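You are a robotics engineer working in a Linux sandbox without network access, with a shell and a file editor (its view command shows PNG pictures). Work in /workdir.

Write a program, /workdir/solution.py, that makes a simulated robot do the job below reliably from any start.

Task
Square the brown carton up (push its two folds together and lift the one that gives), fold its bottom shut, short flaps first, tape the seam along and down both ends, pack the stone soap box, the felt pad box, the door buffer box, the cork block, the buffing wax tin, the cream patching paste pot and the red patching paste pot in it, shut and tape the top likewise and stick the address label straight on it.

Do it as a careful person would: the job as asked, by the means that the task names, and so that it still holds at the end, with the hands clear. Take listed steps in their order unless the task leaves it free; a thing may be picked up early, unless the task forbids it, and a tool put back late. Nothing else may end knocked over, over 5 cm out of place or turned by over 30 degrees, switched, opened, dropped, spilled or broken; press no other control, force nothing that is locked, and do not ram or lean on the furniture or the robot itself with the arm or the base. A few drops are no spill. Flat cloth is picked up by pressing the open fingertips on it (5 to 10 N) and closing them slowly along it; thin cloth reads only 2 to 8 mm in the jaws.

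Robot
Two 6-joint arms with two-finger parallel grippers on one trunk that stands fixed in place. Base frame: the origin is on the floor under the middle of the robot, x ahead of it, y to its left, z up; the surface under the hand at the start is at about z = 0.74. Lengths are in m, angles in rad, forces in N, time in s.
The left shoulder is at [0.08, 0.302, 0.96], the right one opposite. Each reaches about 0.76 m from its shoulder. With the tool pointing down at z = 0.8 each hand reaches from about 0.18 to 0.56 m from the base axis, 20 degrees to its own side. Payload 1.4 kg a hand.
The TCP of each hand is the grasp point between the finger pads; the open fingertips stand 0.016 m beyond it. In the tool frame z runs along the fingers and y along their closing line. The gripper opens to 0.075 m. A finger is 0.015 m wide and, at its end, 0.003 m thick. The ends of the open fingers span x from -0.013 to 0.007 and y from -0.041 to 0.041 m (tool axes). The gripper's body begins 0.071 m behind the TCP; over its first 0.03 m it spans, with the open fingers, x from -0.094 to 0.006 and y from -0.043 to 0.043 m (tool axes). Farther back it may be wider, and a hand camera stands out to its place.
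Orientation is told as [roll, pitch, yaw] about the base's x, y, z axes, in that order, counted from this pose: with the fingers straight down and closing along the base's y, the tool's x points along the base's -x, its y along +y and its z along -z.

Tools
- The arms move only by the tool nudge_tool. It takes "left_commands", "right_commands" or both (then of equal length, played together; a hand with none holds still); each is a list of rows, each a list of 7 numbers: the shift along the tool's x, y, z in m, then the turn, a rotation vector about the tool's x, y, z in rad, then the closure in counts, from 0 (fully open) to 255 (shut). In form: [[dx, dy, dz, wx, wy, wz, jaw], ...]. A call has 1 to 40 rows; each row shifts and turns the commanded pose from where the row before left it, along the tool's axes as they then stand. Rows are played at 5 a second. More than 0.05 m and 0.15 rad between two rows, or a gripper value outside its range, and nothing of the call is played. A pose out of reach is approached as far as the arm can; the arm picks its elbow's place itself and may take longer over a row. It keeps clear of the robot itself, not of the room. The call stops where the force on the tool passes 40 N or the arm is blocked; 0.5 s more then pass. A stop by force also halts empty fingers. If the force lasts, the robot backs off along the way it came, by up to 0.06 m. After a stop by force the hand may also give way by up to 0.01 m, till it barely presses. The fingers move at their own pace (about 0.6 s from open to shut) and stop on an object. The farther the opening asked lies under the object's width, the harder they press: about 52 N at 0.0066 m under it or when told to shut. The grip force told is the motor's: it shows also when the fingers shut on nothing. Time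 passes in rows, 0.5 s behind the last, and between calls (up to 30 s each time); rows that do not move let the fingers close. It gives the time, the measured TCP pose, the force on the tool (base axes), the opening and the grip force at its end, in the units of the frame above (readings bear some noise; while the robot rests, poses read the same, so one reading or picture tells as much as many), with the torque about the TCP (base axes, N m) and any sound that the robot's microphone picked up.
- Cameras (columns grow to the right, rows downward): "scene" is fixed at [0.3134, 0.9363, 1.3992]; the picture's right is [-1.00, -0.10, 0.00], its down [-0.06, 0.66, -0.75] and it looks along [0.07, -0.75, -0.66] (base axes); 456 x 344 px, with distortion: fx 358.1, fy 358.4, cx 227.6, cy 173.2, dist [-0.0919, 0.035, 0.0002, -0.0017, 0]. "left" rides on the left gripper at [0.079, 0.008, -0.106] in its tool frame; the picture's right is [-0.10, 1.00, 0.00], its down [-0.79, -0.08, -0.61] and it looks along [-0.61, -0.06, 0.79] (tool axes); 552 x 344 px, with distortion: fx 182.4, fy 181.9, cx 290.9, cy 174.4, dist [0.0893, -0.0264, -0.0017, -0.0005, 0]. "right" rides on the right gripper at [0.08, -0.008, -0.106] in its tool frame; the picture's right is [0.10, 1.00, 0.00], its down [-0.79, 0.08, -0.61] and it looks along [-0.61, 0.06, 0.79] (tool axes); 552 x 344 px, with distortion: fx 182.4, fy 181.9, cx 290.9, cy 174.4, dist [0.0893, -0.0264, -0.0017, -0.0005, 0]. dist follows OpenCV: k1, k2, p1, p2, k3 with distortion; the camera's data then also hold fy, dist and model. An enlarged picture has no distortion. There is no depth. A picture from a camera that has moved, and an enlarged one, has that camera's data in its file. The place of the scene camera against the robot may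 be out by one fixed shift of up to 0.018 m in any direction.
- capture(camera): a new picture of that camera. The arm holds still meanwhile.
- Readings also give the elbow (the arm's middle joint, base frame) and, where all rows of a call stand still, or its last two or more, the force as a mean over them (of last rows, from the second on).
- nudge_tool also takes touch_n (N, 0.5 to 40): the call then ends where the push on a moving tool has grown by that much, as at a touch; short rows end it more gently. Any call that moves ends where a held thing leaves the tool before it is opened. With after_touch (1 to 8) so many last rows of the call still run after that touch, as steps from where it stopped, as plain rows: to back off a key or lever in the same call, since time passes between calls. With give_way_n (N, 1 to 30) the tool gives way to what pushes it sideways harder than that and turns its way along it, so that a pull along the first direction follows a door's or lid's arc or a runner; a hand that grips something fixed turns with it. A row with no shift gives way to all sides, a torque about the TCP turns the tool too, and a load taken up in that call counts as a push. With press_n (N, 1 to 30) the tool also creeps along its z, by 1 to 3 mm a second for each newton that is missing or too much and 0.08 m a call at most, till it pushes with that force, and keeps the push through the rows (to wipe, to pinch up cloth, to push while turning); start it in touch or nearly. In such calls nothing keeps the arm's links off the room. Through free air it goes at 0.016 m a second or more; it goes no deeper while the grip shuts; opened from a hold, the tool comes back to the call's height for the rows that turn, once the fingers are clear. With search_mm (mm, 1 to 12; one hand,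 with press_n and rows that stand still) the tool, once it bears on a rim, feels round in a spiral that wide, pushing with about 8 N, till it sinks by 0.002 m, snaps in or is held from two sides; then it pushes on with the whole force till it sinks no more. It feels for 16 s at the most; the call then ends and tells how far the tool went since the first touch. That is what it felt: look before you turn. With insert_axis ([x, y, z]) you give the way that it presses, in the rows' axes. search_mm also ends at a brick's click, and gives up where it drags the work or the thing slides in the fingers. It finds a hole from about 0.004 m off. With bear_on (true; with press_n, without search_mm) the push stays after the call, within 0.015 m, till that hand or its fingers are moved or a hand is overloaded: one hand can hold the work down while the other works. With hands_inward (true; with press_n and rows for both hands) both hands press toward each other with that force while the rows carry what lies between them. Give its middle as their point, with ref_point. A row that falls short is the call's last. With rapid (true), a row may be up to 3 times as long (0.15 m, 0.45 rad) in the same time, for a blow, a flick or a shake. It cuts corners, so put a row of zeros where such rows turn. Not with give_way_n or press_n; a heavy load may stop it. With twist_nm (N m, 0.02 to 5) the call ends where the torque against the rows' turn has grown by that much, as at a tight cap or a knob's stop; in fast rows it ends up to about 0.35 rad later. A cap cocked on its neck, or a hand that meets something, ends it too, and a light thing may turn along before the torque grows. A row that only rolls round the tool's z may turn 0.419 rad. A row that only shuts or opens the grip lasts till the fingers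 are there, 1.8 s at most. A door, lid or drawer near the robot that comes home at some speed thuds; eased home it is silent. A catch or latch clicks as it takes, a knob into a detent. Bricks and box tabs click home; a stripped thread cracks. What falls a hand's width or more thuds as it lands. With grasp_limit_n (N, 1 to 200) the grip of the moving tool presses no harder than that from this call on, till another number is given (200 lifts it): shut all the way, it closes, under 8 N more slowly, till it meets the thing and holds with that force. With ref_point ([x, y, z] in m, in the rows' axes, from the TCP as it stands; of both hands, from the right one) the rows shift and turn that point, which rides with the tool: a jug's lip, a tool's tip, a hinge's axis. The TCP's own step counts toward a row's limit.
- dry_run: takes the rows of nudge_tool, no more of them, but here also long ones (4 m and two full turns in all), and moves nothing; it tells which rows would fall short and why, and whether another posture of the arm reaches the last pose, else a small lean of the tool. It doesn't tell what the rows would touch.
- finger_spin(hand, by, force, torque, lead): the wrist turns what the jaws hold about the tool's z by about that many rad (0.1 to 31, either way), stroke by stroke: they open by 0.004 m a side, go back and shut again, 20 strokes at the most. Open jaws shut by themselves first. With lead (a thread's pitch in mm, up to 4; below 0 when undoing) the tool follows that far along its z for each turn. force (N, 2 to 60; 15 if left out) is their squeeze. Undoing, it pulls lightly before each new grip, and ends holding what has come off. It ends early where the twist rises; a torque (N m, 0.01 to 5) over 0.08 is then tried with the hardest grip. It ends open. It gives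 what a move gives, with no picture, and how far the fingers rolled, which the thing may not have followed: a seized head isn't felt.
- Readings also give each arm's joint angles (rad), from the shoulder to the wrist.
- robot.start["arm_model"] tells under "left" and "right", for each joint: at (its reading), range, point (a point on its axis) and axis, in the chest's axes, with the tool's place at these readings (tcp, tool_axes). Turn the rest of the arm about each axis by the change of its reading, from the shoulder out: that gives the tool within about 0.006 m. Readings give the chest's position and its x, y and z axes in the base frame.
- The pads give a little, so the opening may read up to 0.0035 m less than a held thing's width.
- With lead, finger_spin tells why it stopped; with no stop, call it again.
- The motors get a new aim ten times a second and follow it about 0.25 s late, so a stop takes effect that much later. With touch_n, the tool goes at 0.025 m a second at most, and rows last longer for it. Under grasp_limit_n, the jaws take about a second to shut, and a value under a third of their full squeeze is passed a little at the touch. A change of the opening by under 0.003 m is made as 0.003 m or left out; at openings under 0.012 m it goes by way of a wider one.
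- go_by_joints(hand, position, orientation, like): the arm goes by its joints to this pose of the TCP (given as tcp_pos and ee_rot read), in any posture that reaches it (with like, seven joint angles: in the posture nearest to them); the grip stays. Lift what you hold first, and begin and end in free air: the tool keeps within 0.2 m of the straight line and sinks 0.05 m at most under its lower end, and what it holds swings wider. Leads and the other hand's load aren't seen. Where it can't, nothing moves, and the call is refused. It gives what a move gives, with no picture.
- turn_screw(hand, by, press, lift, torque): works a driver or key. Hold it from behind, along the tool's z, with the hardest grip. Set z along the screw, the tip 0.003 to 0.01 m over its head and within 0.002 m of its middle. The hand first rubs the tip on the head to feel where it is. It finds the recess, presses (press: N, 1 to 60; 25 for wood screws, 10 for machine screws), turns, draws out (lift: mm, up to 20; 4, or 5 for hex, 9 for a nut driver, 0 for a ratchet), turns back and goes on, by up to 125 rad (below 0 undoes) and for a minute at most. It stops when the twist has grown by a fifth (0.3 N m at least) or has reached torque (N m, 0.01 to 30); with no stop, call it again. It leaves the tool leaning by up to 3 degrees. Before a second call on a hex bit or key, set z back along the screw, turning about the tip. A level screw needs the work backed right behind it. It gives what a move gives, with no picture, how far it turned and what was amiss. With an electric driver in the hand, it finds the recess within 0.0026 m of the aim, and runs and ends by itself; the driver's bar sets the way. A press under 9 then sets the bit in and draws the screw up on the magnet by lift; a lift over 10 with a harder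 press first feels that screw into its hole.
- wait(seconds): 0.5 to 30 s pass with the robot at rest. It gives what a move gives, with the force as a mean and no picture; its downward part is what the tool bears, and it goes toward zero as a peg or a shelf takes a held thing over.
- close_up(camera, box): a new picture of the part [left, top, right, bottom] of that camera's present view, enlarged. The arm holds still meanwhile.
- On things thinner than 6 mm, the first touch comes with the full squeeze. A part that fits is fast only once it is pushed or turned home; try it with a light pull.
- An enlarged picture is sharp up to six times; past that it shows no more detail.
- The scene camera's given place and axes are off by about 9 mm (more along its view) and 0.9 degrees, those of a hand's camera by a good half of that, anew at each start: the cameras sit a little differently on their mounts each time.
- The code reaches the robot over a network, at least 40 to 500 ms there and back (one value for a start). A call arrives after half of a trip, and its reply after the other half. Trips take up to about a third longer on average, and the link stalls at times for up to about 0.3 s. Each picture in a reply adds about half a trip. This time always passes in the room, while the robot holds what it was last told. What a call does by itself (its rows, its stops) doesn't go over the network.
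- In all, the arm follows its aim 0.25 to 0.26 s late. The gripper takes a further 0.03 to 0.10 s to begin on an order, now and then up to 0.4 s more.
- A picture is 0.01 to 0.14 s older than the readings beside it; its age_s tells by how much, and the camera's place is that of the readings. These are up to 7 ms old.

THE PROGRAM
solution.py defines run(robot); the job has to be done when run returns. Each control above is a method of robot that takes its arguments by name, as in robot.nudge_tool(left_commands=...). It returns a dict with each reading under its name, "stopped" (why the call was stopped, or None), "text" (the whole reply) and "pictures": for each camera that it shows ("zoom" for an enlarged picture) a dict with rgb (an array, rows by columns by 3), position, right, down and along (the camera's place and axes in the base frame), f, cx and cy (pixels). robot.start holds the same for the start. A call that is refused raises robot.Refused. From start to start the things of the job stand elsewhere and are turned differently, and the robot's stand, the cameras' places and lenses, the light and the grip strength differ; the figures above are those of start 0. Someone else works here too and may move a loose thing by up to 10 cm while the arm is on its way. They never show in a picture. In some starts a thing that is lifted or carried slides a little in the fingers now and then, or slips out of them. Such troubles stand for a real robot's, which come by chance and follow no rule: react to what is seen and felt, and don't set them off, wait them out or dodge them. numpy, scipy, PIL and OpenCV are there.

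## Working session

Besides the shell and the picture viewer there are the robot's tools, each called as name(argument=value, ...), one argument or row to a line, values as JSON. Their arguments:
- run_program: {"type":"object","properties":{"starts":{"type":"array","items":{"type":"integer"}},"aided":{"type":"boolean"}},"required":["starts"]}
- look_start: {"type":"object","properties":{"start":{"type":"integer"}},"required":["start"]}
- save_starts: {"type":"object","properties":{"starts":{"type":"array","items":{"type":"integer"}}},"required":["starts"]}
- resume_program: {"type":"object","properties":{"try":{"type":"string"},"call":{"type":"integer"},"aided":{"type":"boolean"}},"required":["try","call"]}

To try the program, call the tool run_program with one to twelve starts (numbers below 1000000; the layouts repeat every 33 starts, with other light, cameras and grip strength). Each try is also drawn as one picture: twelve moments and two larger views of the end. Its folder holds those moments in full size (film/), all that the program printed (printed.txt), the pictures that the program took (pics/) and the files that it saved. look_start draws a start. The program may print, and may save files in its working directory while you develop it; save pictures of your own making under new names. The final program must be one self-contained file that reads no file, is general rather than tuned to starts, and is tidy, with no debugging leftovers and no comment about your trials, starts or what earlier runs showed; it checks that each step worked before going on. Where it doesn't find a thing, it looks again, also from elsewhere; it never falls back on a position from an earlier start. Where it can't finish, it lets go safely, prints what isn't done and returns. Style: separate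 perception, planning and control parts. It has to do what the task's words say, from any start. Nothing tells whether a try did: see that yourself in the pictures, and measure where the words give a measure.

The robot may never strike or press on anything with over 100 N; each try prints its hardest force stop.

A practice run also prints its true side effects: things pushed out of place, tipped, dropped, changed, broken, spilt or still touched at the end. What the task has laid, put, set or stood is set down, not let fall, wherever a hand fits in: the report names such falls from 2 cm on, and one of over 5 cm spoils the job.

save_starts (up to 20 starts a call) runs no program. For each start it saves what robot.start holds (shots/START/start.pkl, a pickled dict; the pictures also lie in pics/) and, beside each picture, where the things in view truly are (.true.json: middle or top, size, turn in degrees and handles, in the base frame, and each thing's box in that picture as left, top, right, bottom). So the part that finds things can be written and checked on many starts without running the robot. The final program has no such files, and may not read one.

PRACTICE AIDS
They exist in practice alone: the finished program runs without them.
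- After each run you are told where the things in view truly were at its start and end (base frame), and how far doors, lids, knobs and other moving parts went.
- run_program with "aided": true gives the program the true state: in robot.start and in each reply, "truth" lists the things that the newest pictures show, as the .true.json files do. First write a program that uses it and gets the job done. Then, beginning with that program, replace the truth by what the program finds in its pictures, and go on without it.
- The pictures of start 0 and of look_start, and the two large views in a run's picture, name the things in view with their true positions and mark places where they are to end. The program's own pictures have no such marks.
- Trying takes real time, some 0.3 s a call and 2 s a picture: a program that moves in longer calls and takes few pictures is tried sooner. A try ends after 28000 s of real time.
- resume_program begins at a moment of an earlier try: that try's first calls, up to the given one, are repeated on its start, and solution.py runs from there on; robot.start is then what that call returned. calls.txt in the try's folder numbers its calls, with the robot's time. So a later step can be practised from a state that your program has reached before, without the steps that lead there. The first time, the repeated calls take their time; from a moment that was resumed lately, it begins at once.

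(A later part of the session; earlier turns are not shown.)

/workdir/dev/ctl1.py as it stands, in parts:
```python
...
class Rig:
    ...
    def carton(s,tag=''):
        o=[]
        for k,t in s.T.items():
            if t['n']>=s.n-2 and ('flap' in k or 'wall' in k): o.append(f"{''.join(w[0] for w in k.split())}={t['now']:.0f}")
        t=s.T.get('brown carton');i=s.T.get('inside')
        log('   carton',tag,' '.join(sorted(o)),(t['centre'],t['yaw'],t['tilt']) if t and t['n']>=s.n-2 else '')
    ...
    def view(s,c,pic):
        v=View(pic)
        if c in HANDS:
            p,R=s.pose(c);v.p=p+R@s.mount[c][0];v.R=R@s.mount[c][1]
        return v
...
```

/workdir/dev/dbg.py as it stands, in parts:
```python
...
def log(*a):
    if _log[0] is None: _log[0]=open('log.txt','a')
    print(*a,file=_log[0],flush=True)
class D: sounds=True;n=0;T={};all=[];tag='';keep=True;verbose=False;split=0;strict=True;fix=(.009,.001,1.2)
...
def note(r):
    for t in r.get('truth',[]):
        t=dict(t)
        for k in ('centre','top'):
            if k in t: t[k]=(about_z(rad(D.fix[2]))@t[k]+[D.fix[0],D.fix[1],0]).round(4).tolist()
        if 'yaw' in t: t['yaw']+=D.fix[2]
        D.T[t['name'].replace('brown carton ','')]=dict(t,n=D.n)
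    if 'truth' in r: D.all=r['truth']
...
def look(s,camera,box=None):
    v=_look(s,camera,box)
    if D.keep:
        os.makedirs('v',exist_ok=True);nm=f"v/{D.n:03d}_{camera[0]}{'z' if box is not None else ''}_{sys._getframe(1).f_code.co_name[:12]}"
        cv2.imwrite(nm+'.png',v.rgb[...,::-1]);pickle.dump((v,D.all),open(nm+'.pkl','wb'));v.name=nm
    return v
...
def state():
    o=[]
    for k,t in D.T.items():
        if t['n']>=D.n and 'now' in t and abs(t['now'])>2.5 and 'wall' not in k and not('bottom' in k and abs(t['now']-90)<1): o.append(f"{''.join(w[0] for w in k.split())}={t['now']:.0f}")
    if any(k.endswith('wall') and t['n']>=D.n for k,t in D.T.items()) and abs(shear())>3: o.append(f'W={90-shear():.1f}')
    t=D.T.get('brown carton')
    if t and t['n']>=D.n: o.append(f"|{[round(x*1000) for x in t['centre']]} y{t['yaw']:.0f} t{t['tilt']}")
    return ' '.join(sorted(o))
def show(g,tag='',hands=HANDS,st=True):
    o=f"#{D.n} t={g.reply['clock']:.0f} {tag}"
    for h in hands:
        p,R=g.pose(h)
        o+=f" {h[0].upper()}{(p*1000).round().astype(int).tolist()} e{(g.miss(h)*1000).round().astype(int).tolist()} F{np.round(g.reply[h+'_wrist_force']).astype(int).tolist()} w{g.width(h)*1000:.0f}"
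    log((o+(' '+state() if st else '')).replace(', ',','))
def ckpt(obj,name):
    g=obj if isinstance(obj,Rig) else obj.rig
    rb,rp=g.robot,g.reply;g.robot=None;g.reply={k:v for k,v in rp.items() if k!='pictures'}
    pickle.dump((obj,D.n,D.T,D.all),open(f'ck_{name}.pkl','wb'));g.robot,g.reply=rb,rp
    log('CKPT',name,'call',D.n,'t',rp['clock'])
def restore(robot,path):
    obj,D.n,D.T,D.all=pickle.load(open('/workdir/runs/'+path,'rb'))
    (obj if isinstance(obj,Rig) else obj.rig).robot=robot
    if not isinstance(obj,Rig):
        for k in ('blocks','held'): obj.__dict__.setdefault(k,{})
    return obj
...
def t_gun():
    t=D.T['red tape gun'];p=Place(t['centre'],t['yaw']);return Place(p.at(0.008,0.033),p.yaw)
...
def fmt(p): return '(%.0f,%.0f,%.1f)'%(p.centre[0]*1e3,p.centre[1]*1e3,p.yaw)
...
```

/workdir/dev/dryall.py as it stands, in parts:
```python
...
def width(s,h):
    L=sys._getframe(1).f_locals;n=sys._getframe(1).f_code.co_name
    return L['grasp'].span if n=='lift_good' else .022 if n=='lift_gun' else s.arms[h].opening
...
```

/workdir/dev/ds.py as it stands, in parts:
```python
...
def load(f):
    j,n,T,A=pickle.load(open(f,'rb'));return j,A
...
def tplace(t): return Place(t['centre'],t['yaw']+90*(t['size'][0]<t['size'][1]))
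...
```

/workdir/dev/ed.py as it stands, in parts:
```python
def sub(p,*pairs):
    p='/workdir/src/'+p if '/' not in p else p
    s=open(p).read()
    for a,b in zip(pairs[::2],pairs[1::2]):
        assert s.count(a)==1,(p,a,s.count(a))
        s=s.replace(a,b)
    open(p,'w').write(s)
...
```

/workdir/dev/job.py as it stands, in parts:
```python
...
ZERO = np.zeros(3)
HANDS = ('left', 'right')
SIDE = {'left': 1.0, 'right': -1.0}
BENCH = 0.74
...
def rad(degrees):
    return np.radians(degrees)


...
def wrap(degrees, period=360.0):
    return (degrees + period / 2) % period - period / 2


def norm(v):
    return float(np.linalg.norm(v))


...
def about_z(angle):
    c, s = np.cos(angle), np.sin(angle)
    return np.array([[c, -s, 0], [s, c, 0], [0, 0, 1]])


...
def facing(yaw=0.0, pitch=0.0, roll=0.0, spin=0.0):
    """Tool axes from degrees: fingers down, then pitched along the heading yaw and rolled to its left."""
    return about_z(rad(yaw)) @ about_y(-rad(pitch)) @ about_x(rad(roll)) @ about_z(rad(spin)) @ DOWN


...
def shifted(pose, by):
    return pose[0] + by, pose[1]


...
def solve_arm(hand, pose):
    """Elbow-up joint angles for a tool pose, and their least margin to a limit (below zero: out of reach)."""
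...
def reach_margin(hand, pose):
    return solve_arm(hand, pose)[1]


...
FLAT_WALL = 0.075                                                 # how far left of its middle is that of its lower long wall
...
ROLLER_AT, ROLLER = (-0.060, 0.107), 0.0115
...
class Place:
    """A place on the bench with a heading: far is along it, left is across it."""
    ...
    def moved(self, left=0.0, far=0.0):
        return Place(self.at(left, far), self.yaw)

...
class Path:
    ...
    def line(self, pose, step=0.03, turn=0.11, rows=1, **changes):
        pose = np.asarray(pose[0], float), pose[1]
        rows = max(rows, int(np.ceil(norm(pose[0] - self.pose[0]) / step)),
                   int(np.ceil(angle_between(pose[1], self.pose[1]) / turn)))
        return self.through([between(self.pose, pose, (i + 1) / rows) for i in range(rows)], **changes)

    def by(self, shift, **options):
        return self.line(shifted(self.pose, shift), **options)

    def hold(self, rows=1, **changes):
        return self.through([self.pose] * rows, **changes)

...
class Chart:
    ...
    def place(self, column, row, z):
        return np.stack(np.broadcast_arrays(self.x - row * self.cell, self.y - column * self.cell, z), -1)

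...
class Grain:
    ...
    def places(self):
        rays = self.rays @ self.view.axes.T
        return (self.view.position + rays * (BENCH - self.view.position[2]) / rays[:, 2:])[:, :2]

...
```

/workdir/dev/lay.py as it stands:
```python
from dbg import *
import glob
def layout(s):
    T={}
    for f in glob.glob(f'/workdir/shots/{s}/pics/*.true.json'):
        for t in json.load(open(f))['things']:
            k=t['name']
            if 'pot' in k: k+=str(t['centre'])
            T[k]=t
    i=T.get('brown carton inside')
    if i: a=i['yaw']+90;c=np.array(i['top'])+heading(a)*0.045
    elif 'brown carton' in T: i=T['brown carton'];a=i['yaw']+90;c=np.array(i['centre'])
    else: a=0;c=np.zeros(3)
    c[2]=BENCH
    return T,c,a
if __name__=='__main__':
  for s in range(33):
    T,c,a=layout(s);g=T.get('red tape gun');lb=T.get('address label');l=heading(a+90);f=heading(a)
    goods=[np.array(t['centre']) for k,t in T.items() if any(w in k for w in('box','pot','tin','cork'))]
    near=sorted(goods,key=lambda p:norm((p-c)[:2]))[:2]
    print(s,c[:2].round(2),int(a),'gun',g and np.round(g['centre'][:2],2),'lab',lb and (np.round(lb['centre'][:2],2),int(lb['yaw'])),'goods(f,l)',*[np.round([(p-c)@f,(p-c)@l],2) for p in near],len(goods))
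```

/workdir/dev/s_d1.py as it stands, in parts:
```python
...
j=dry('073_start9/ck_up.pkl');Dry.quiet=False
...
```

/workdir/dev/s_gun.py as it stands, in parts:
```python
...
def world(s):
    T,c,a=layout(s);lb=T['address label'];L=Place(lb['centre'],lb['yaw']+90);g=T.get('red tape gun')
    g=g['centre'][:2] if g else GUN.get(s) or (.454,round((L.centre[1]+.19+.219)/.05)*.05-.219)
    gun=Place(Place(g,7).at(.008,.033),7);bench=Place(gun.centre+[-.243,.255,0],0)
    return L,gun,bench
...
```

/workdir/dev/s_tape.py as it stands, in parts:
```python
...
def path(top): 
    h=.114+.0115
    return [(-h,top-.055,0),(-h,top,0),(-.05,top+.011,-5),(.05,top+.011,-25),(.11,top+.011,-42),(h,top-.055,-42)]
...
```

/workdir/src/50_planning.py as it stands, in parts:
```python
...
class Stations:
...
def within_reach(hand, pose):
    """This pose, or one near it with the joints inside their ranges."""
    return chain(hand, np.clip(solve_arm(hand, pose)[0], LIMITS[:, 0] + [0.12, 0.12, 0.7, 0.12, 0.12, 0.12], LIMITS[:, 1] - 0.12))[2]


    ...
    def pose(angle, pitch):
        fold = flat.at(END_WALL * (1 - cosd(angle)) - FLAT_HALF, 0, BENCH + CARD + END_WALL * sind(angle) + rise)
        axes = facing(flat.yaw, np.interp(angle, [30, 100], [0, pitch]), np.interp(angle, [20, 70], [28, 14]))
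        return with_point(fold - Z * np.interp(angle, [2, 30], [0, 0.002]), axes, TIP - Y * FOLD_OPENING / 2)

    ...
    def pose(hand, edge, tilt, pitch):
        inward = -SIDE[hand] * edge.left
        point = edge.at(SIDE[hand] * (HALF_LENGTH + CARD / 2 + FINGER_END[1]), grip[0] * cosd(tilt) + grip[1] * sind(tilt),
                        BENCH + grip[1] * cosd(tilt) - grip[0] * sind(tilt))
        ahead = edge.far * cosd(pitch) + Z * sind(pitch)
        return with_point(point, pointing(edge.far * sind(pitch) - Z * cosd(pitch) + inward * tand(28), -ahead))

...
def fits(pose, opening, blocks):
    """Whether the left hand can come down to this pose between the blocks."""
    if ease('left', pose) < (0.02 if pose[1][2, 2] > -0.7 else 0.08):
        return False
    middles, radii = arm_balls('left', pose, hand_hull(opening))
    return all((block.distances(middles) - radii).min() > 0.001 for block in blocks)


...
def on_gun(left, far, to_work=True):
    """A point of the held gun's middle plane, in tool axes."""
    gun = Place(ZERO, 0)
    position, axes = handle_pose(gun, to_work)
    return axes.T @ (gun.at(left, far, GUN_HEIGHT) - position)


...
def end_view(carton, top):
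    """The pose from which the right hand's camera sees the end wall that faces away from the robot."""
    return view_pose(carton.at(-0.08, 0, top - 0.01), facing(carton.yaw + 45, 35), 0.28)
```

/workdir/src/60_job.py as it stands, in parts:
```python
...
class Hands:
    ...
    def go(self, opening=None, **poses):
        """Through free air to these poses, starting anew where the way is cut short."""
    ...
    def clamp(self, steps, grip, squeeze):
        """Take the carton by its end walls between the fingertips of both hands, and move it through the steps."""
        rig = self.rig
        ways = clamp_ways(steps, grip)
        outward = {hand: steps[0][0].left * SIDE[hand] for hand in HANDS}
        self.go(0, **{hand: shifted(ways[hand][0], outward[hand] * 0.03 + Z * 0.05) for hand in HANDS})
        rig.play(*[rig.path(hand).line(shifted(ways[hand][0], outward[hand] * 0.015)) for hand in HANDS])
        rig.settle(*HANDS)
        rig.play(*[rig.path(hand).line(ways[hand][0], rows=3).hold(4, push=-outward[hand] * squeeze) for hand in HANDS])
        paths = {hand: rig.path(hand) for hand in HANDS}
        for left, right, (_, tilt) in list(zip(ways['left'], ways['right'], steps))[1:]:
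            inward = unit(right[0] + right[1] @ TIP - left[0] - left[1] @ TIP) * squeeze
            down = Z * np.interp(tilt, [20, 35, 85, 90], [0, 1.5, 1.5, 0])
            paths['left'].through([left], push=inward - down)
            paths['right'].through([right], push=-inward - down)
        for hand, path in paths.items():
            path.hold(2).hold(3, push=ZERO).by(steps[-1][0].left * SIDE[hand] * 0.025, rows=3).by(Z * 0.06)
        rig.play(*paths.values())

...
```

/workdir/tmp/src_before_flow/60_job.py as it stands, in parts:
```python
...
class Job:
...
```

```bash
cd /workdir; cat dev/dbg.py; cat dev/dryall.py; cat dev/build.py; cat solution.py; cat dev/lg.sh; cat dev/ed.py
```

```text
import time,pickle,os,sys,json,traceback
import job
from job import *
np.set_printoptions(precision=4,suppress=True,linewidth=200)
_log=[None]
def log(*a):
    if _log[0] is None: _log[0]=open('log.txt','a')
    print(*a,file=_log[0],flush=True)
class D: sounds=True;n=0;T={};all=[];tag='';keep=True;verbose=False;split=0;strict=True;fix=(.009,.001,1.2)
_call=Rig.call;_look=Rig.look;_play=Rig.play
def note(r):
    for t in r.get('truth',[]):
        t=dict(t)
        for k in ('centre','top'):
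            if k in t: t[k]=(about_z(rad(D.fix[2]))@t[k]+[D.fix[0],D.fix[1],0]).round(4).tolist()
        if 'yaw' in t: t['yaw']+=D.fix[2]
        D.T[t['name'].replace('brown carton ','')]=dict(t,n=D.n)
    if 'truth' in r: D.all=r['truth']
def call(s,tool,**k):
    r=_call(s,tool,**k);D.n+=1;note(r)
    for l in r.get('text','').split('\n'):
        if l and ':' not in l[:45] and 'joints allow' not in l and tool not in('capture','close_up'): log(f'    #{D.n} NOTE',l)
    if r.get('heard') and D.sounds: log(f'    #{D.n} heard',r['heard'])
    return r
def look(s,camera,box=None):
    v=_look(s,camera,box)
    if D.keep:
        os.makedirs('v',exist_ok=True);nm=f"v/{D.n:03d}_{camera[0]}{'z' if box is not None else ''}_{sys._getframe(1).f_code.co_name[:12]}"
        cv2.imwrite(nm+'.png',v.rgb[...,::-1]);pickle.dump((v,D.all),open(nm+'.pkl','wb'));v.name=nm
    return v
def play(s,*paths,**k):
    for p in paths:
        m=min(reach_margin(p.hand,r[0]) for r in p.rows)
        if m<0: log('  !! margin',p.hand,round(m,2),[np.degrees(solve_arm(p.hand,r[0])[0]).round() for r in p.rows if reach_margin(p.hand,r[0])==m][0])
        if m<-0.1 and D.strict: raise Exception('margin')
    fr=sys._getframe(1)
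    n=max(len(p.rows) for p in paths)
    if D.split and n>D.split and fr.f_code.co_name!='swing':
        import copy
        for i in range(0,n,D.split):
            qs=[copy.copy(p) for p in paths]
            for q in qs: q.rows=q.rows[i:i+D.split] or q.rows[-1:]
            ok=_play(s,*qs,**k)
            if not ok or i+D.split>=n: break
            show(s,f' .{i+D.split}',[p.hand for p in paths])
    else: ok=_play(s,*paths,**k)
    if not ok: log(f'  STOP #{D.n} {fr.f_code.co_name}:{fr.f_lineno}',s.stop[:150])
    tag=fr.f_code.co_name
    for p in paths:
        a=s.arms[p.hand]
        if ok and not a.push.any():
            q=a.read_joints(s.reply);w,e=joint_torques(p.hand,q,a.loads())
            print(tag,p.hand,len(a.carried),*np.r_[q,solve_arm(p.hand,a.aim)[0]-q-e/MOTOR_STIFFNESS,a.lag,w].round(5),file=open('servo.txt','a'))
    if tag=='roll':
        L=fr.f_locals;p,R=s.pose('right');q=p+R@on_gun(*ROLLER_AT)-L['carton'].centre
        tag='roll %.0f %.0f %.0f'%(q@L['carton'].left*1e3,q@L['carton'].far*1e3,(q[2]+BENCH-L['top'])*1e3)
    if D.verbose: show(s,tag,[p.hand for p in paths],True)
    if not ok and D.strict and 'left the tool' not in s.stop and 'touch_n' not in k: s.look('scene');raise Exception('stop')
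    return ok
Rig.call=call;Rig.look=look;Rig.play=play
def state():
    o=[]
    for k,t in D.T.items():
        if t['n']>=D.n and 'now' in t and abs(t['now'])>2.5 and 'wall' not in k and not('bottom' in k and abs(t['now']-90)<1): o.append(f"{''.join(w[0] for w in k.split())}={t['now']:.0f}")
    if any(k.endswith('wall') and t['n']>=D.n for k,t in D.T.items()) and abs(shear())>3: o.append(f'W={90-shear():.1f}')
    t=D.T.get('brown carton')
    if t and t['n']>=D.n: o.append(f"|{[round(x*1000) for x in t['centre']]} y{t['yaw']:.0f} t{t['tilt']}")
    return ' '.join(sorted(o))
def show(g,tag='',hands=HANDS,st=True):
    o=f"#{D.n} t={g.reply['clock']:.0f} {tag}"
    for h in hands:
        p,R=g.pose(h)
        o+=f" {h[0].upper()}{(p*1000).round().astype(int).tolist()} e{(g.miss(h)*1000).round().astype(int).tolist()} F{np.round(g.reply[h+'_wrist_force']).astype(int).tolist()} w{g.width(h)*1000:.0f}"
    log((o+(' '+state() if st else '')).replace(', ',','))
def ckpt(obj,name):
    g=obj if isinstance(obj,Rig) else obj.rig
    rb,rp=g.robot,g.reply;g.robot=None;g.reply={k:v for k,v in rp.items() if k!='pictures'}
    pickle.dump((obj,D.n,D.T,D.all),open(f'ck_{name}.pkl','wb'));g.robot,g.reply=rb,rp
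    log('CKPT',name,'call',D.n,'t',rp['clock'])
def restore(robot,path):
    obj,D.n,D.T,D.all=pickle.load(open('/workdir/runs/'+path,'rb'))
    (obj if isinstance(obj,Rig) else obj.rig).robot=robot
    if not isinstance(obj,Rig):
        for k in ('blocks','held'): obj.__dict__.setdefault(k,{})
    return obj
def shear():
    ws=[(v['n'],v['now'] if 'back' not in k else 180-v['now']) for k,v in D.T.items() if k.endswith('wall')]
    return 90-max(ws)[1]
def t_flat():
    t=D.T['brown carton'];return Place(t['centre'],t['yaw']+90)
def t_lying():
    t=D.T['brown carton'];p=Place(t['centre'],wrap(t['yaw']+90,180));return Place(p.at(-0.0765*sind(shear())),p.yaw)
def t_stand():
    t=D.T['brown carton'];sh=shear();a=wrap(t['yaw']+90,180);fr=np.array(t['centre']);i=np.array(D.T['inside']['top'])
    s=np.sign((i-fr)@heading(a));return Place(fr+s*0.0765*heading(a-sh),a-sh/2)
def t_gun():
    t=D.T['red tape gun'];p=Place(t['centre'],t['yaw']);return Place(p.at(0.008,0.033),p.yaw)
def zoom(g,point,half,cam='scene'):
    v=g.lenses[cam] if cam=='scene' else g.look(cam)
    u=v.project(np.array(point,float));r=half*v.lens[0,0]/norm(point-v.position);H,W=v.rgb.shape[:2]
    return g.look(cam,[max(0,u[0]-r*1.3),max(0,u[1]-r),min(W,u[0]+r*1.3),min(H,u[1]+r)])
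def edge(c,d): return Place(c.at(0,d),c.yaw)
def t_up():
    t=D.T['brown carton'];a=t['yaw']+90
    return Place(np.array(t['centre'])-.0765*heading(a-shear()*0),a)
def fmt(p): return '(%.0f,%.0f,%.1f)'%(p.centre[0]*1e3,p.centre[1]*1e3,p.yaw)
def t_goods(T=None):
    out={}
    for t in (T or D.all):
        for g in GOODS[:5]:
            if t['name']==g.name: out[g]=t
    return out
def t_places(P):
    "update places of goods from the newest truth; pots by nearness"
    for t in D.all:
        g=next((g for g in GOODS if g.name==t['name']),None)
        if g is None and 'pot' not in t['name']: continue
        c=about_z(rad(D.fix[2]))@t['centre']+[D.fix[0],D.fix[1],0]
        if g is None:
            cand=[g for g in(CREAM_POT,RED_POT) if g in P]
            if not cand: continue
            g=min(cand,key=lambda g:norm((P[g].centre-c)[:2]))
            if norm((P[g].centre-c)[:2])>.06: continue
        if g in P: P[g]=Place(c,t['yaw']+D.fix[2]+90*(t['size'][0]<t['size'][1]))
def t_inside(c):
    o=[]
    for t in D.all:
        if any(w in t['name'] for w in('box','pot','tin','cork')):
            p=about_z(rad(D.fix[2]))@t['centre']+[D.fix[0],D.fix[1],0]-c.centre
            if norm(p[:2])<.13: o.append('%s(%.0f,%.0f,%.0f y%.0f t%d)'%(t['name'][:4],p@c.left*1e3,p@c.far*1e3,(p[2]-t['size'][2]/2)*1e3,wrap(t['yaw']+D.fix[2]-c.yaw-90*(t['size'][0]>=t['size'][1]),180),t['tilt']))
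    return ' '.join(o)
from dbg import *
from s_tape import full,body
from s_gun import world
from s_d2 import goods
from lay import layout
import copy,collections
BOARD={0:(.677,.025,-5),1:(.729,.078,0),2:(.735,.099,-1.3),3:(.728,-.159,.3),4:(.709,.064,1.6),5:(.719,.075,-2.8),6:(.626,-.13,11.2),7:(.769,.103,2.7),8:(.746,-.039,5.1),9:(.73,-.088,.9),10:(.82,.085,2)}
RIG=pickle.load(open('/workdir/runs/083_start33/ck_survey.pkl','rb'))[0].rig
class W: rows=0;bad=None;job=None;width=0
def dplay(s,*paths,**k):
    fr=sys._getframe(1)
    while fr.f_code.co_name in('go','attempt','<listcomp>'): free=True;fr=fr.f_back
    free=sys._getframe(1).f_code.co_name=='go' and fr.f_code.co_name!='see_carton'
    n=max(len(p.rows) for p in paths);hh=bd=cl=9;W.rows+=n+4;H=W.job.hands;who=''
    for i in range(n):
        for p in paths:
            a=s.arms[p.hand];a.goal,a.opening,a.push=p.rows[min(i,len(p.rows)-1)]
        if i%2 and i<n-1: continue
        hull={h:np.vstack([hand_hull(s.arms[h].opening),H.held.get(h,np.zeros((0,4)))]) for h in HANDS}
        b=[full(h,s.arms[h].goal,hull[h]) for h in HANDS]
        hh=min(hh,(cdist(b[0][0],b[1][0])-b[0][1][:,None]-b[1][1]).min());bd=min(bd,*[body(m[:-2],r[:-2]) for m,r in b])
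        for h,(m,r) in zip(HANDS,b):
            if h in [p.hand for p in paths]:
                for nm,B in H.blocks.items():
                    if free and 0<i<n-1 or nm=='board' or (nm in GOODS and fr.f_code.co_name not in('lift_good','set_down','put_in','move_good')) or (nm in('gun','label') and fr.f_code.co_name not in('lift_gun','take_gun','peel_label','lay_gun')):
                        d=(B.distances(m)-r).min()
                        if d<cl: cl,who=d,str(nm)[:8]
    m=min(reach_margin(p.hand,r[0]) for p in paths for r in p.rows);key=f'{fr.f_code.co_name}:{fr.f_lineno}'
    for nm,v,lim in(('reach',m,.03),('hands',hh,.012),('body',bd,.005),('hit '+who,cl,-.002)):
        if v<lim: W.bad[key+' '+nm]=min(W.bad.get(key+' '+nm,9),round(float(v),3))
Rig.play=dplay;Rig.pose=lambda s,h:s.arms[h].goal;Rig.wait=lambda s,t:setattr(W,'rows',W.rows+5*t)
def width(s,h):
    L=sys._getframe(1).f_locals;n=sys._getframe(1).f_code.co_name
    return L['grasp'].span if n=='lift_good' else .022 if n=='lift_gun' else s.arms[h].opening
Rig.width=width
Job.still_there=lambda s,*a:True
class E:
    look=lambda *a:None
job.tape_cover=lambda *a:[1,1,1]
class F: score=edges=1;sure=True
job.fit_carton=lambda c,*a:(c,F)
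def dry(s,stop=None):
    L,gun,bench=world(s);_,c,a=layout(s)
    if not c.any(): c,a=np.array([.5,.09,.74]),-28
    j=Job.__new__(Job);j.rig=copy.deepcopy(RIG);j.hands=Hands(j.rig);j.places={};j.carton=None;j.eyes=E();j.bench=bench;W.job=j;W.bad={};W.rows=0
    for h in HANDS: j.rig.arms[h].goal=REST[h];j.rig.arms[h].push=ZERO
    b=BOARD.get(s)
    if b: j.hands.blocks['board']=Board(Place(b[:2],b[2]))
    j.stations=Stations(bench,j.hands.blocks['board'].front if b else 9)
    for t,p in {**goods(s),'gun':gun,'label':L,'flat':Place(c,a).moved(-FLAT_WALL)}.items(): j.note(t,p)
    t=time.time();o=''
    for g in GOODS:
        if g not in j.places: j.note(g,Place([.5,.6-.07*len(o)],0));o+='?'
    try:
        for f in(j.make_room,j.square_up,j.stand_up,j.fold_shut,j.tape,j.turn_over,j.pack,j.fold_shut,j.tape,j.put_gun_back,j.stick_label,j.let_go):
            f()
            if f.__name__==stop: break
    except Trouble as e: o+=' TROUBLE '+str(e)
    return j,o+' %ds cpu%.0f'%(W.rows/5,time.time()-t)
if __name__=='__main__':
    seen={}
    for s in map(int,sys.argv[1:]):
        j,o=dry(s);new={k:v for k,v in W.bad.items() if k not in seen or v<seen[k]-.004};seen.update(new)
        print(s,o,fmt(j.gun_spot) if getattr(j,'gun_spot',0) else '',new,flush=True)
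import glob,sys
src=''.join(open(f).read() for f in sorted(glob.glob('/workdir/src/*.py')))
open('/workdir/dev/job.py','w').write(src.rstrip()+'\n')
if 'final' in sys.argv: open('/workdir/solution.py','w').write(src.rstrip()+'\n')
import sys; sys.path.insert(0,'/workdir/dev')
from dbg import *
def run(robot):
    D.fix=(0,0,0);D.keep=False;note(robot.start);alls=[]
    old=job.Rig.look
    def look(s,*a):
        v=old(s,*a);alls.extend(D.all);return v
    job.Rig.look=look
    j=Job(robot);t=time.process_time();j.survey();log('cpu',time.process_time()-t)
    j.scene=j.rig.look('scene')
    D.all=list({(t['name'],tuple(np.round(t.get('centre',t.get('top')),2))):t for t in alls}.values())
    ckpt(j,'survey')
#!/bin/bash
for d in /workdir/runs/${1}_*; do [ $(ls -d /workdir/runs/${1}_* | wc -l) -gt 1 ] && echo "== $d"
cut -c1-${3:-190} $d/log.txt | uniq | head -${2:-70}; tail -8 $d/printed.txt 2>/dev/null| cut -c1-200; done
def sub(p,*pairs):
    p='/workdir/src/'+p if '/' not in p else p
    s=open(p).read()
    for a,b in zip(pairs[::2],pairs[1::2]):
        assert s.count(a)==1,(p,a,s.count(a))
        s=s.replace(a,b)
    open(p,'w').write(s)
def cut(p,a,b,new=''):
    p='/workdir/src/'+p;s=open(p).read();i=s.index(a);k=s.index(b,i) if b else len(s);open(p,'w').write(s[:i]+new+s[k:])
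```

```bash
cd /workdir; grep -n "^def \|^class \|    def " src/30_calibration.py; sed -n 1,60p dev/ds.py; cat dev/ov.py | head -40; cat dev/mos.py
```

```text
9:class Chart:
12:    def __init__(self, xs, ys, cell):
16:    def place(self, column, row, z):
19:    def points(self, z):
23:    def cells(self, points):
28:def lit(view):
34:class Grain:
37:    def __init__(self, view):
52:    def places(self):
56:    def shared_with(self, other, within):
80:def finger_ends(view):
101:class Calibration:
109:    def __init__(self, arms):
114:    def add(self, view):
118:    def add_fingers(self, view):
123:    def camera(self, view, own):
136:    def on_bench(camera, rays):
144:    def solve(self):
156:    def adjust(self, own, first_gap, rounds):
from ov import *
import warnings;warnings.simplefilter('ignore')
def surveys(): return sorted(glob.glob('/workdir/runs/083_*/ck_survey.pkl')+glob.glob('/workdir/runs/1[0-9][0-9]_*/ck_survey.pkl')+glob.glob('/workdir/runs/09*/ck_survey.pkl'))
def load(f):
    j,n,T,A=pickle.load(open(f,'rb'));return j,A
def bench_tones(V):
    P=Chart((.3,.62),(-.55,.55),.006).points(BENCH);o={}
    for h in HANDS:
        o[h]=np.median(np.vstack([v.sample(P,tones(v,1))[(v.sample(P,lit(v).astype(np.uint8))>0)&(np.linalg.norm(P-v.position,axis=2)<2*(v.position[2]-BENCH))] for v in V if v.camera==h]),0).astype(np.float32)
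    return o
def sights_of(j):
    V=j.eyes.overview
    for i,v in enumerate(V):
        if getattr(v,'other_arm',None) is None:
            o=V[i^1];s,t=j.rig.arms[v.camera].mount;v.tool=v.position-v.axes@t.T@s,v.axes@t.T
            v.other_arm=arm_balls(o.camera,j.rig.arms[o.camera].true_pose(o.joints,[]),hand_hull(.075))
    T={h:bench_tone([v for v in V if v.camera==h]) for h in HANDS};return [Sight(v,T[v.camera]) for v in V]
def tplace(t): return Place(t['centre'],t['yaw']+90*(t['size'][0]<t['size'][1]))
def rigid(a,b):
    a,b=np.array(a)[:,:2],np.array(b)[:,:2];ca,cb=a.mean(0),b.mean(0);H=(a-ca).T@(b-cb);th=np.arctan2(H[0,1]-H[1,0],H[0,0]+H[1,1])
    return lambda p:Place(about_z(th)@(p.centre-[*ca,0])+[*cb,0],p.yaw+np.degrees(th))
def overlay(shape,s,place,im=None):
    v=s.view;im=v.rgb.copy() if im is None else im;R=about_z(rad(place.yaw));o=at_height(place.centre,0)
    e,pt=shape.seen_from(R.T@(v.position-o))
    for p,d in e: draw(v,im,[o+R@(p-d*shape.spacing*.25),o+R@(p+d*shape.spacing*.25)],(0,255,255))
    return im
def crop(im,v,p,half,size=220):
    u=v.project(p);r=half*v.lens[0,0]/max((p-v.position)@v.axes[:,2],.05);k=size/2/r
    return cv2.warpAffine(im,np.array([[k,0,size/2-k*u[0]],[0,k,size/2-k*u[1]]]),(size,size),flags=cv2.INTER_LINEAR)
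from dbg import *
import glob
def draw(v,im,pts,col,closed=False):
    pts=np.array(pts,float)
    if closed: pts=np.vstack([pts,pts[:1]])
    P=np.vstack([np.linspace(a,b,12) for a,b in zip(pts,pts[1:])]) if len(pts)>1 else pts
    u=v.project(P)
    if len(u)==1: cv2.circle(im,tuple((u[0]*16).astype(int)),40,col,1,cv2.LINE_AA,4)
    else: cv2.polylines(im,[(u*16).astype(np.int32)],False,col,1,cv2.LINE_AA,4)
def views(run,pat='*'): return [pickle.load(open(f,'rb'))[0] for f in sorted(glob.glob(f'/workdir/runs/{run}/v/{pat}.pkl'))]
def save(ims,cols=3,sc=1,name='m'):
    H=max(i.shape[0] for i in ims);W=max(i.shape[1] for i in ims)
    ims=[cv2.copyMakeBorder(i,0,H-i.shape[0],0,W-i.shape[1],0) for i in ims]
    while len(ims)%cols: ims.append(np.zeros_like(ims[0]))
    m=np.vstack([np.hstack(ims[i:i+cols]) for i in range(0,len(ims),cols)])
    if sc!=1: m=cv2.resize(m,None,fx=sc,fy=sc,interpolation=cv2.INTER_AREA)
    cv2.imwrite(f'/workdir/tmp/{name}.png',m[...,::-1])
import sys,glob,cv2,numpy as np,os
# usage: mos.py rundir cols scale idx...   (idx = prefix of picture file); hand pictures are turned upright
d=sys.argv[1];cols=int(sys.argv[2]);sc=float(sys.argv[3]);ims=[]
fs=[]
for a in sys.argv[4:]:
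    if '-' in a and a.replace('-','').isdigit():
        lo,hi=map(int,a.split('-'))
        for i in range(lo,hi+1): fs+=sorted(glob.glob(f'{d}/pics/{i:03d}_*.png'))
    elif a.isdigit(): fs+=sorted(glob.glob(f'{d}/pics/{int(a):03d}_*.png'))
    else: fs+=sorted(glob.glob(f'{d}/{a}'))
for f in fs:
    im=cv2.imread(f)
    im=cv2.resize(im,None,fx=sc,fy=sc,interpolation=cv2.INTER_CUBIC if sc>1 else cv2.INTER_AREA)
    cv2.putText(im,os.path.basename(f)[:-4],(4,16),0,0.5,(255,0,255),1,cv2.LINE_AA);ims.append(im)
H=max(i.shape[0] for i in ims);W=max(i.shape[1] for i in ims)
ims=[cv2.copyMakeBorder(i,0,H-i.shape[0],0,W-i.shape[1],0) for i in ims]
while len(ims)%cols: ims.append(np.zeros_like(ims[0]))
cv2.imwrite('/workdir/tmp/m.png',np.vstack([np.hstack(ims[i:i+cols]) for i in range(0,len(ims),cols)]))
```

```bash
cd /workdir/dev; cat > t.py <<'E'
from ed import *
sub('50_planning.py',"facing(carton.yaw + 45, 35), 0.28)","facing(carton.yaw + 15, 50), 0.28)")
sub('60_job.py',"""            path.hold(2).hold(3, push=ZERO).by(steps[-1][0].left * SIDE[hand] * 0.025, rows=3).by(Z * 0.06)
""","""            path.hold(2).hold(3, push=ZERO).by(steps[-1][0].left * SIDE[hand] * 0.018, rows=3)
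            path.line(within_reach(hand, shifted(path.pose, Z * 0.06 + steps[-1][0].left * SIDE[hand] * 0.007)))
""","self.go(0, **{hand: shifted(ways[hand][0], outward[hand] * 0.03 + Z * 0.05) for hand in HANDS})",
"self.go(0, **{hand: within_reach(hand, shifted(ways[hand][0], outward[hand] * 0.03 + Z * 0.05)) for hand in HANDS})")
s=open('dbg.py').read()
a=s.index('def play(s,*paths');b=s.index('Rig.call=call')
s=s[:a]+'''def caller():
    fr=sys._getframe(2)
    while fr.f_code.co_name in('go','attempt','<listcomp>','settle'): fr=fr.f_back
    return fr
def play(s,*paths,**k):
    fr=caller();tag=fr.f_code.co_name
    for p in paths:
        m=min(reach_margin(p.hand,r[0]) for r in p.rows)
        if m<0: log('  !! margin',tag,fr.f_lineno,p.hand,round(m,2),[np.degrees(solve_arm(p.hand,r[0])[0]).round() for r in p.rows if reach_margin(p.hand,r[0])==m][0])
    try: _play(s,*paths,**k)
    except Stopped as e:
        log(f'  STOP #{D.n} {tag}:{fr.f_lineno}',str(e)[:150]);show(s,'   ',[p.hand for p in paths]);raise
    if tag=='roll' and 'top' in fr.f_locals:
        L=fr.f_locals;p,R=s.pose('right');q=p+R@on_gun(*ROLLER_AT)-L['carton'].centre
        tag='roll %.0f %.0f %.0f'%(q@L['carton'].left*1e3,q@L['carton'].far*1e3,(q[2]+BENCH-L['top'])*1e3)
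    if D.verbose is True or D.verbose and tag.split()[0] in D.verbose: show(s,tag,[p.hand for p in paths],True)
'''+s[b:]
s=s[:s.index('def t_goods')]+'''def tplace(t): return Place(about_z(rad(D.fix[2]))@t['centre']+[D.fix[0],D.fix[1],0],t['yaw']+D.fix[2]+90*(t['size'][0]<t['size'][1]))
def t_inside(c):
    o=[]
    for t in D.all:
        if any(w in t['name'] for w in('box','pot','tin','cork')):
            p=about_z(rad(D.fix[2]))@t['centre']+[D.fix[0],D.fix[1],0]-c.centre
            if norm(p[:2])<.13: o.append('%s(%.0f,%.0f,%.0f y%.0f t%d)'%(t['name'][:4],p@c.left*1e3,p@c.far*1e3,(p[2]-t['size'][2]/2)*1e3,wrap(t['yaw']+D.fix[2]-c.yaw-90*(t['size'][0]>=t['size'][1]),180),t['tilt']))
    return ' '.join(o)
def align(j):
    "rigid shift from truth to the robot's frame, from the goods as found"
    a,b=[],[]
    for g in GOODS[:5]:
        if g.name in D.T: a.append(D.T[g.name]['centre']);b.append(j.places[g].centre)
    if 'red tape gun' in D.T: a.append(t_gun().centre);b.append(j.places['gun'].centre)
    if len(a)<3: return
    a,b=np.array(a)[:,:2],np.array(b)[:,:2];ca,cb=a.mean(0),b.mean(0);H=(a-ca).T@(b-cb);th=np.arctan2(H[0,1]-H[1,0],H[0,0]+H[1,1])
    R=about_z(th)[:2,:2];sh=cb-R@ca;D.fix=(*sh,np.degrees(th));D.T={}
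    log('fix',np.round(D.fix,4),'res',(np.linalg.norm(a@R.T+sh-b,axis=1)*1e3).round())
def wrapm(cls,name,before=None,after=None):
    f=getattr(cls,name)
    def w(s,*a,**k):
        if before: before(s,*a,**k)
        r=f(s,*a,**k)
        if after: after(s,r,*a,**k)
        return r
    w.__name__=name;setattr(cls,name,w)
def t_carton(c):
    try:
        t=D.T['brown carton']
        if t['n']<D.n-1: return '?'
        if c.lying: p=Place(t['centre'],c.place.yaw+wrap(t['yaw']+90-c.place.yaw,180));q=p.centre-c.place.centre
        else:
            a=c.place.yaw+wrap(t['yaw']+90-c.place.yaw,180);q=np.array(t['centre'])-c.place.centre;s=np.sign(q@c.place.far);p=Place(t['centre'],a);q=q-s*.0765*p.far
        return 'err(%.0f,%.0f,%.1f)'%(q@c.place.left*1e3,q@c.place.far*1e3,p.yaw-c.place.yaw)
    except Exception as e: return repr(e)
_fc=job.fit_carton
def fc(carton,sights,*a):
    c,f=_fc(carton,sights,*a);D.fits.append(f'{f.score:.2f}/e{f.edges:.2f}/v{f.in_view:.2f}')
    if D.keep and hasattr(sights[0].view,'name'): pickle.dump((carton,a,c,[x.view.name for x in sights],[x.bench_tone for x in sights],D.T,D.fix),open(f'v/fit_{D.n:03d}_{len(D.fits)}.pk','wb'))
    return c,f
D.fits=[];job.fit_carton=fc
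def after_see(j,r,*a,**k):
    c=j.carton
    log(f"#{D.n} t={j.rig.reply['clock']:.0f} see<{sys._getframe(2).f_code.co_name}",c.end,'lying'*c.lying,fmt(c.place),' '.join(f'{k[0]}{v:.0f}' for k,v in c.angles.items() if v),*D.fits,t_carton(c),state());D.fits=[]
wrapm(Job,'see_carton',None,after_see)
_fit=job.fit
def dfit(*a):
    f=_fit(*a)
    if sys._getframe(1).f_code.co_name=='still_there':
        L=sys._getframe(1).f_locals;log(f"#{D.n} still {str(L['thing'])[:9]} {f.score:.2f}/v{f.in_view:.2f}",fmt(f.place),'d%.0f,%.0f'%(norm(f.place.centre-L['old'].centre)*1e3,f.place.yaw-L['old'].yaw))
    return f
job.fit=dfit
_tc=job.tape_cover
def tc(c,s):
    r=_tc(c,s);log(f'#{D.n} cover',np.round(r,2))
    if D.keep: pickle.dump((c,[x.view.name for x in s],[x.bench_tone for x in s]),open(f'v/cover_{D.n:03d}.pk','wb'))
    return r
job.tape_cover=tc
wrapm(Job,'search',lambda j,t:log(f'#{D.n} SEARCH',t),lambda j,r,t:log(f'#{D.n}  found',fmt(j.places[t])))
wrapm(Hands,'back_off',lambda h:log(f'#{D.n} back_off'))
wrapm(Hands,'push_folds',None,lambda h,r,f,rise:log(f'#{D.n} push_folds',rise,bool(r),state()))
wrapm(Hands,'lift_good',None,lambda h,r,g,p:log(f'#{D.n} lift',g.good.name[:9],r,'w%.0f'%(h.rig.width('left')*1e3),'turn%d p%d r%d a%d s%d'%(g.turn,g.pitch,g.roll,g.askew,g.shift*1e3)))
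wrapm(Hands,'lift_gun',None,lambda h,r,*a:log(f'#{D.n} lift gun',r,'w%.0f'%(h.rig.width('right')*1e3)))
STEPS='survey make_room square_up stand_up fold_shut tape turn_over pack fold_shut tape put_gun_back stick_label'.split()
def steps(robot,first=0,last=99,ck=None):
    "run steps first..last of the job with a checkpoint after each"
    if ck: j=restore(robot,ck)
    else: D.fix=(0,0,0);note(robot.start);j=Job(robot)
    for i,nm in list(enumerate(STEPS))[first:last+1]:
        keep=D.keep;D.keep=keep and i>0
        try: getattr(j,nm)()
        except Exception as e:
            log('FAILED',i,nm,repr(e),''.join(traceback.format_tb(e.__traceback__)[-3:])[-500:] if not isinstance(e,Trouble) else '',*D.fits);D.fits=[];j.rig.look('scene');return j
        D.keep=keep
        if i==0: align(j);log(*[str(t)[:5]+fmt(p) for t,p in j.places.items()],'bench',fmt(j.bench))
        if nm=='pack': log(t_inside(j.carton.place))
        ckpt(j,f'{i:02d}')
    return j
'''
s=s.replace("pickle.dump((obj,D.n,D.T,D.all),","pickle.dump((obj,D.n,D.T,D.all,D.fix),").replace("obj,D.n,D.T,D.all=pickle.load(open('/workdir/runs/'+path,'rb'))","obj,D.n,D.T,D.all,D.fix=pickle.load(open('/workdir/runs/'+path,'rb'))")
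s=s.replace("""    if not isinstance(obj,Rig):
        for k in ('blocks','held'): obj.__dict__.setdefault(k,{})
""","")
s=s.replace("{sys._getframe(1).f_code.co_name[:12]}","{sys._getframe(2).f_code.co_name[:8]}")
open('dbg.py','w').write(s)
E
cp dbg.py dbg_old.py; python3 t.py; python3 build.py; sed -i 's/^from dbg import/from dbg_old import/' dryall.py s_tape.py s_gun.py s_d2.py lay.py; grep -l "dbg" s_tape.py s_gun.py s_d2.py lay.py s_d1.py s_pack*.py; python3 dryall.py 0 9 2 22 10
```

```text
s_tape.py
lay.py
s_pack2.py
0  763s cpu4 (305,-390,70.0) {'lay_label:1972 hands': 0.009, 'lay_label:1975 hands': -0.013, 'lay_label:1976 hands': -0.005}
9  792s cpu4 (425,-420,60.0) {}
2  764s cpu4 (380,-390,60.0) {'bring_flat:2150 body': -0.08, 'drag_flat:1730 reach': -0.12, 'drag_flat:1730 body': -0.144}
22  750s cpu4 (515,-465,50.0) {'stick_label:2278 reach': -0.236, 'peel_label:1954 reach': -0.214, 'peel_label:1956 reach': -0.136, 'peel_label:1958 reach': -0.415, 'lay_label:1972 reach': -0.281}
10  752s cpu4 (410,-540,40.0) {'clamp:1803 reach': -0.137, 'run_tape:1926 reach': 0.0, 'run_tape:1949 reach': 0.006, 'clamp:1790 hit carton': -0.005}
```

```bash
cd /workdir/dev; sed -n 1803p job.py; sed -n 1790p job.py; cat lay.py | head -30; cat > t.py <<'E'
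from dryall import *
for s in range(33):
    _,c,a=layout(s);L,gun,bench=world(s)
    print(s,fmt(Place(c,a).moved(-FLAT_WALL)) if c.any() else None,'L',fmt(L),'G',fmt(gun),'edge %.0f'%(bench.centre[0]*1e3))
E
python3 t.py
```

```text
        rig.play(*paths.values())
        self.go(0, **{hand: within_reach(hand, shifted(ways[hand][0], outward[hand] * 0.03 + Z * 0.05)) for hand in HANDS})
from dbg_old import *
import glob
def layout(s):
    T={}
    for f in glob.glob(f'/workdir/shots/{s}/pics/*.true.json'):
        for t in json.load(open(f))['things']:
            k=t['name']
            if 'pot' in k: k+=str(t['centre'])
            T[k]=t
    i=T.get('brown carton inside')
    if i: a=i['yaw']+90;c=np.array(i['top'])+heading(a)*0.045
    elif 'brown carton' in T: i=T['brown carton'];a=i['yaw']+90;c=np.array(i['centre'])
    else: a=0;c=np.zeros(3)
    c[2]=BENCH
    return T,c,a
if __name__=='__main__':
  for s in range(33):
    T,c,a=layout(s);g=T.get('red tape gun');lb=T.get('address label');l=heading(a+90);f=heading(a)
    goods=[np.array(t['centre']) for k,t in T.items() if any(w in k for w in('box','pot','tin','cork'))]
    near=sorted(goods,key=lambda p:norm((p-c)[:2]))[:2]
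    print(s,c[:2].round(2),int(a),'gun',g and np.round(g['centre'][:2],2),'lab',lb and (np.round(lb['centre'][:2],2),int(lb['yaw'])),'goods(f,l)',*[np.round([(p-c)@f,(p-c)@l],2) for p in near],len(goods))
0 (513,74,-8.0) L (481,-379,-18.0) G (486,-207,7.0) edge 243
1 (435,80,0.0) L (510,-365,0.0) G (486,-207,7.0) edge 243
2 (-0,-75,0.0) L (536,-450,27.0) G (536,-257,7.0) edge 293
3 (399,-91,26.0) L (395,-518,-6.0) G (486,-357,7.0) edge 243
4 (395,10,20.0) L (568,-445,-16.0) G (486,-257,7.0) edge 243
5 (492,0,22.0) L (530,-453,-13.0) G (486,-257,7.0) edge 243
6 (372,-6,33.0) L (404,-479,-11.0) G (436,-307,7.0) edge 193
7 (505,29,-15.0) L (445,-470,8.0) G (536,-257,7.0) edge 293
8 (475,4,4.0) L (580,-426,-28.0) G (536,-257,7.0) edge 293
9 (488,-105,-8.0) L (611,-557,11.0) G (536,-357,7.0) edge 293
10 (453,71,4.0) L (541,-383,-38.0) G (586,-207,7.0) edge 343
11 (560,73,-5.0) L (443,-379,-16.0) G (536,-207,7.0) edge 293
12 (485,30,0.0) L (560,-415,0.0) G (486,-207,7.0) edge 243
13 (397,-50,13.0) L (383,-507,27.0) G (486,-307,7.0) edge 243
14 (421,-67,4.0) L (510,-506,-19.0) G (486,-307,7.0) edge 243
15 (501,-35,23.0) L (518,-518,-4.0) G (486,-307,7.0) edge 243
16 (304,70,1.0) L (517,-384,8.0) G (486,-207,7.0) edge 243
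17 (440,-45,10.0) L (498,-498,-15.0) G (486,-307,7.0) edge 243
18 (471,67,34.0) L (620,-412,35.0) G (486,-207,7.0) edge 243
19 (497,22,24.0) L (454,-463,-16.0) G (486,-257,7.0) edge 243
20 (450,52,-9.0) L (562,-443,-35.0) G (486,-257,7.0) edge 243
21 (429,44,13.0) L (407,-399,-13.0) G (486,-207,7.0) edge 243
22 (468,162,-4.0) L (389,-346,-38.0) G (486,-157,7.0) edge 243
23 (485,80,0.0) L (560,-365,0.0) G (486,-157,7.0) edge 243
24 (428,20,15.0) L (514,-439,18.0) G (486,-257,7.0) edge 243
25 (465,-35,1.0) L (421,-534,-2.0) G (486,-357,7.0) edge 243
26 (496,99,11.0) L (669,-354,16.0) G (486,-157,7.0) edge 243
27 (301,38,7.0) L (500,-427,7.0) G (486,-207,7.0) edge 243
28 (455,-41,-2.0) L (572,-505,12.0) G (486,-307,7.0) edge 243
29 (499,167,14.0) L (461,-348,-9.0) G (486,-157,7.0) edge 243
30 (458,10,-6.0) L (430,-423,-9.0) G (486,-257,7.0) edge 243
31 (358,57,4.0) L (411,-415,19.0) G (486,-207,7.0) edge 243
32 (371,10,-20.0) L (447,-459,23.0) G (436,-257,7.0) edge 193
```

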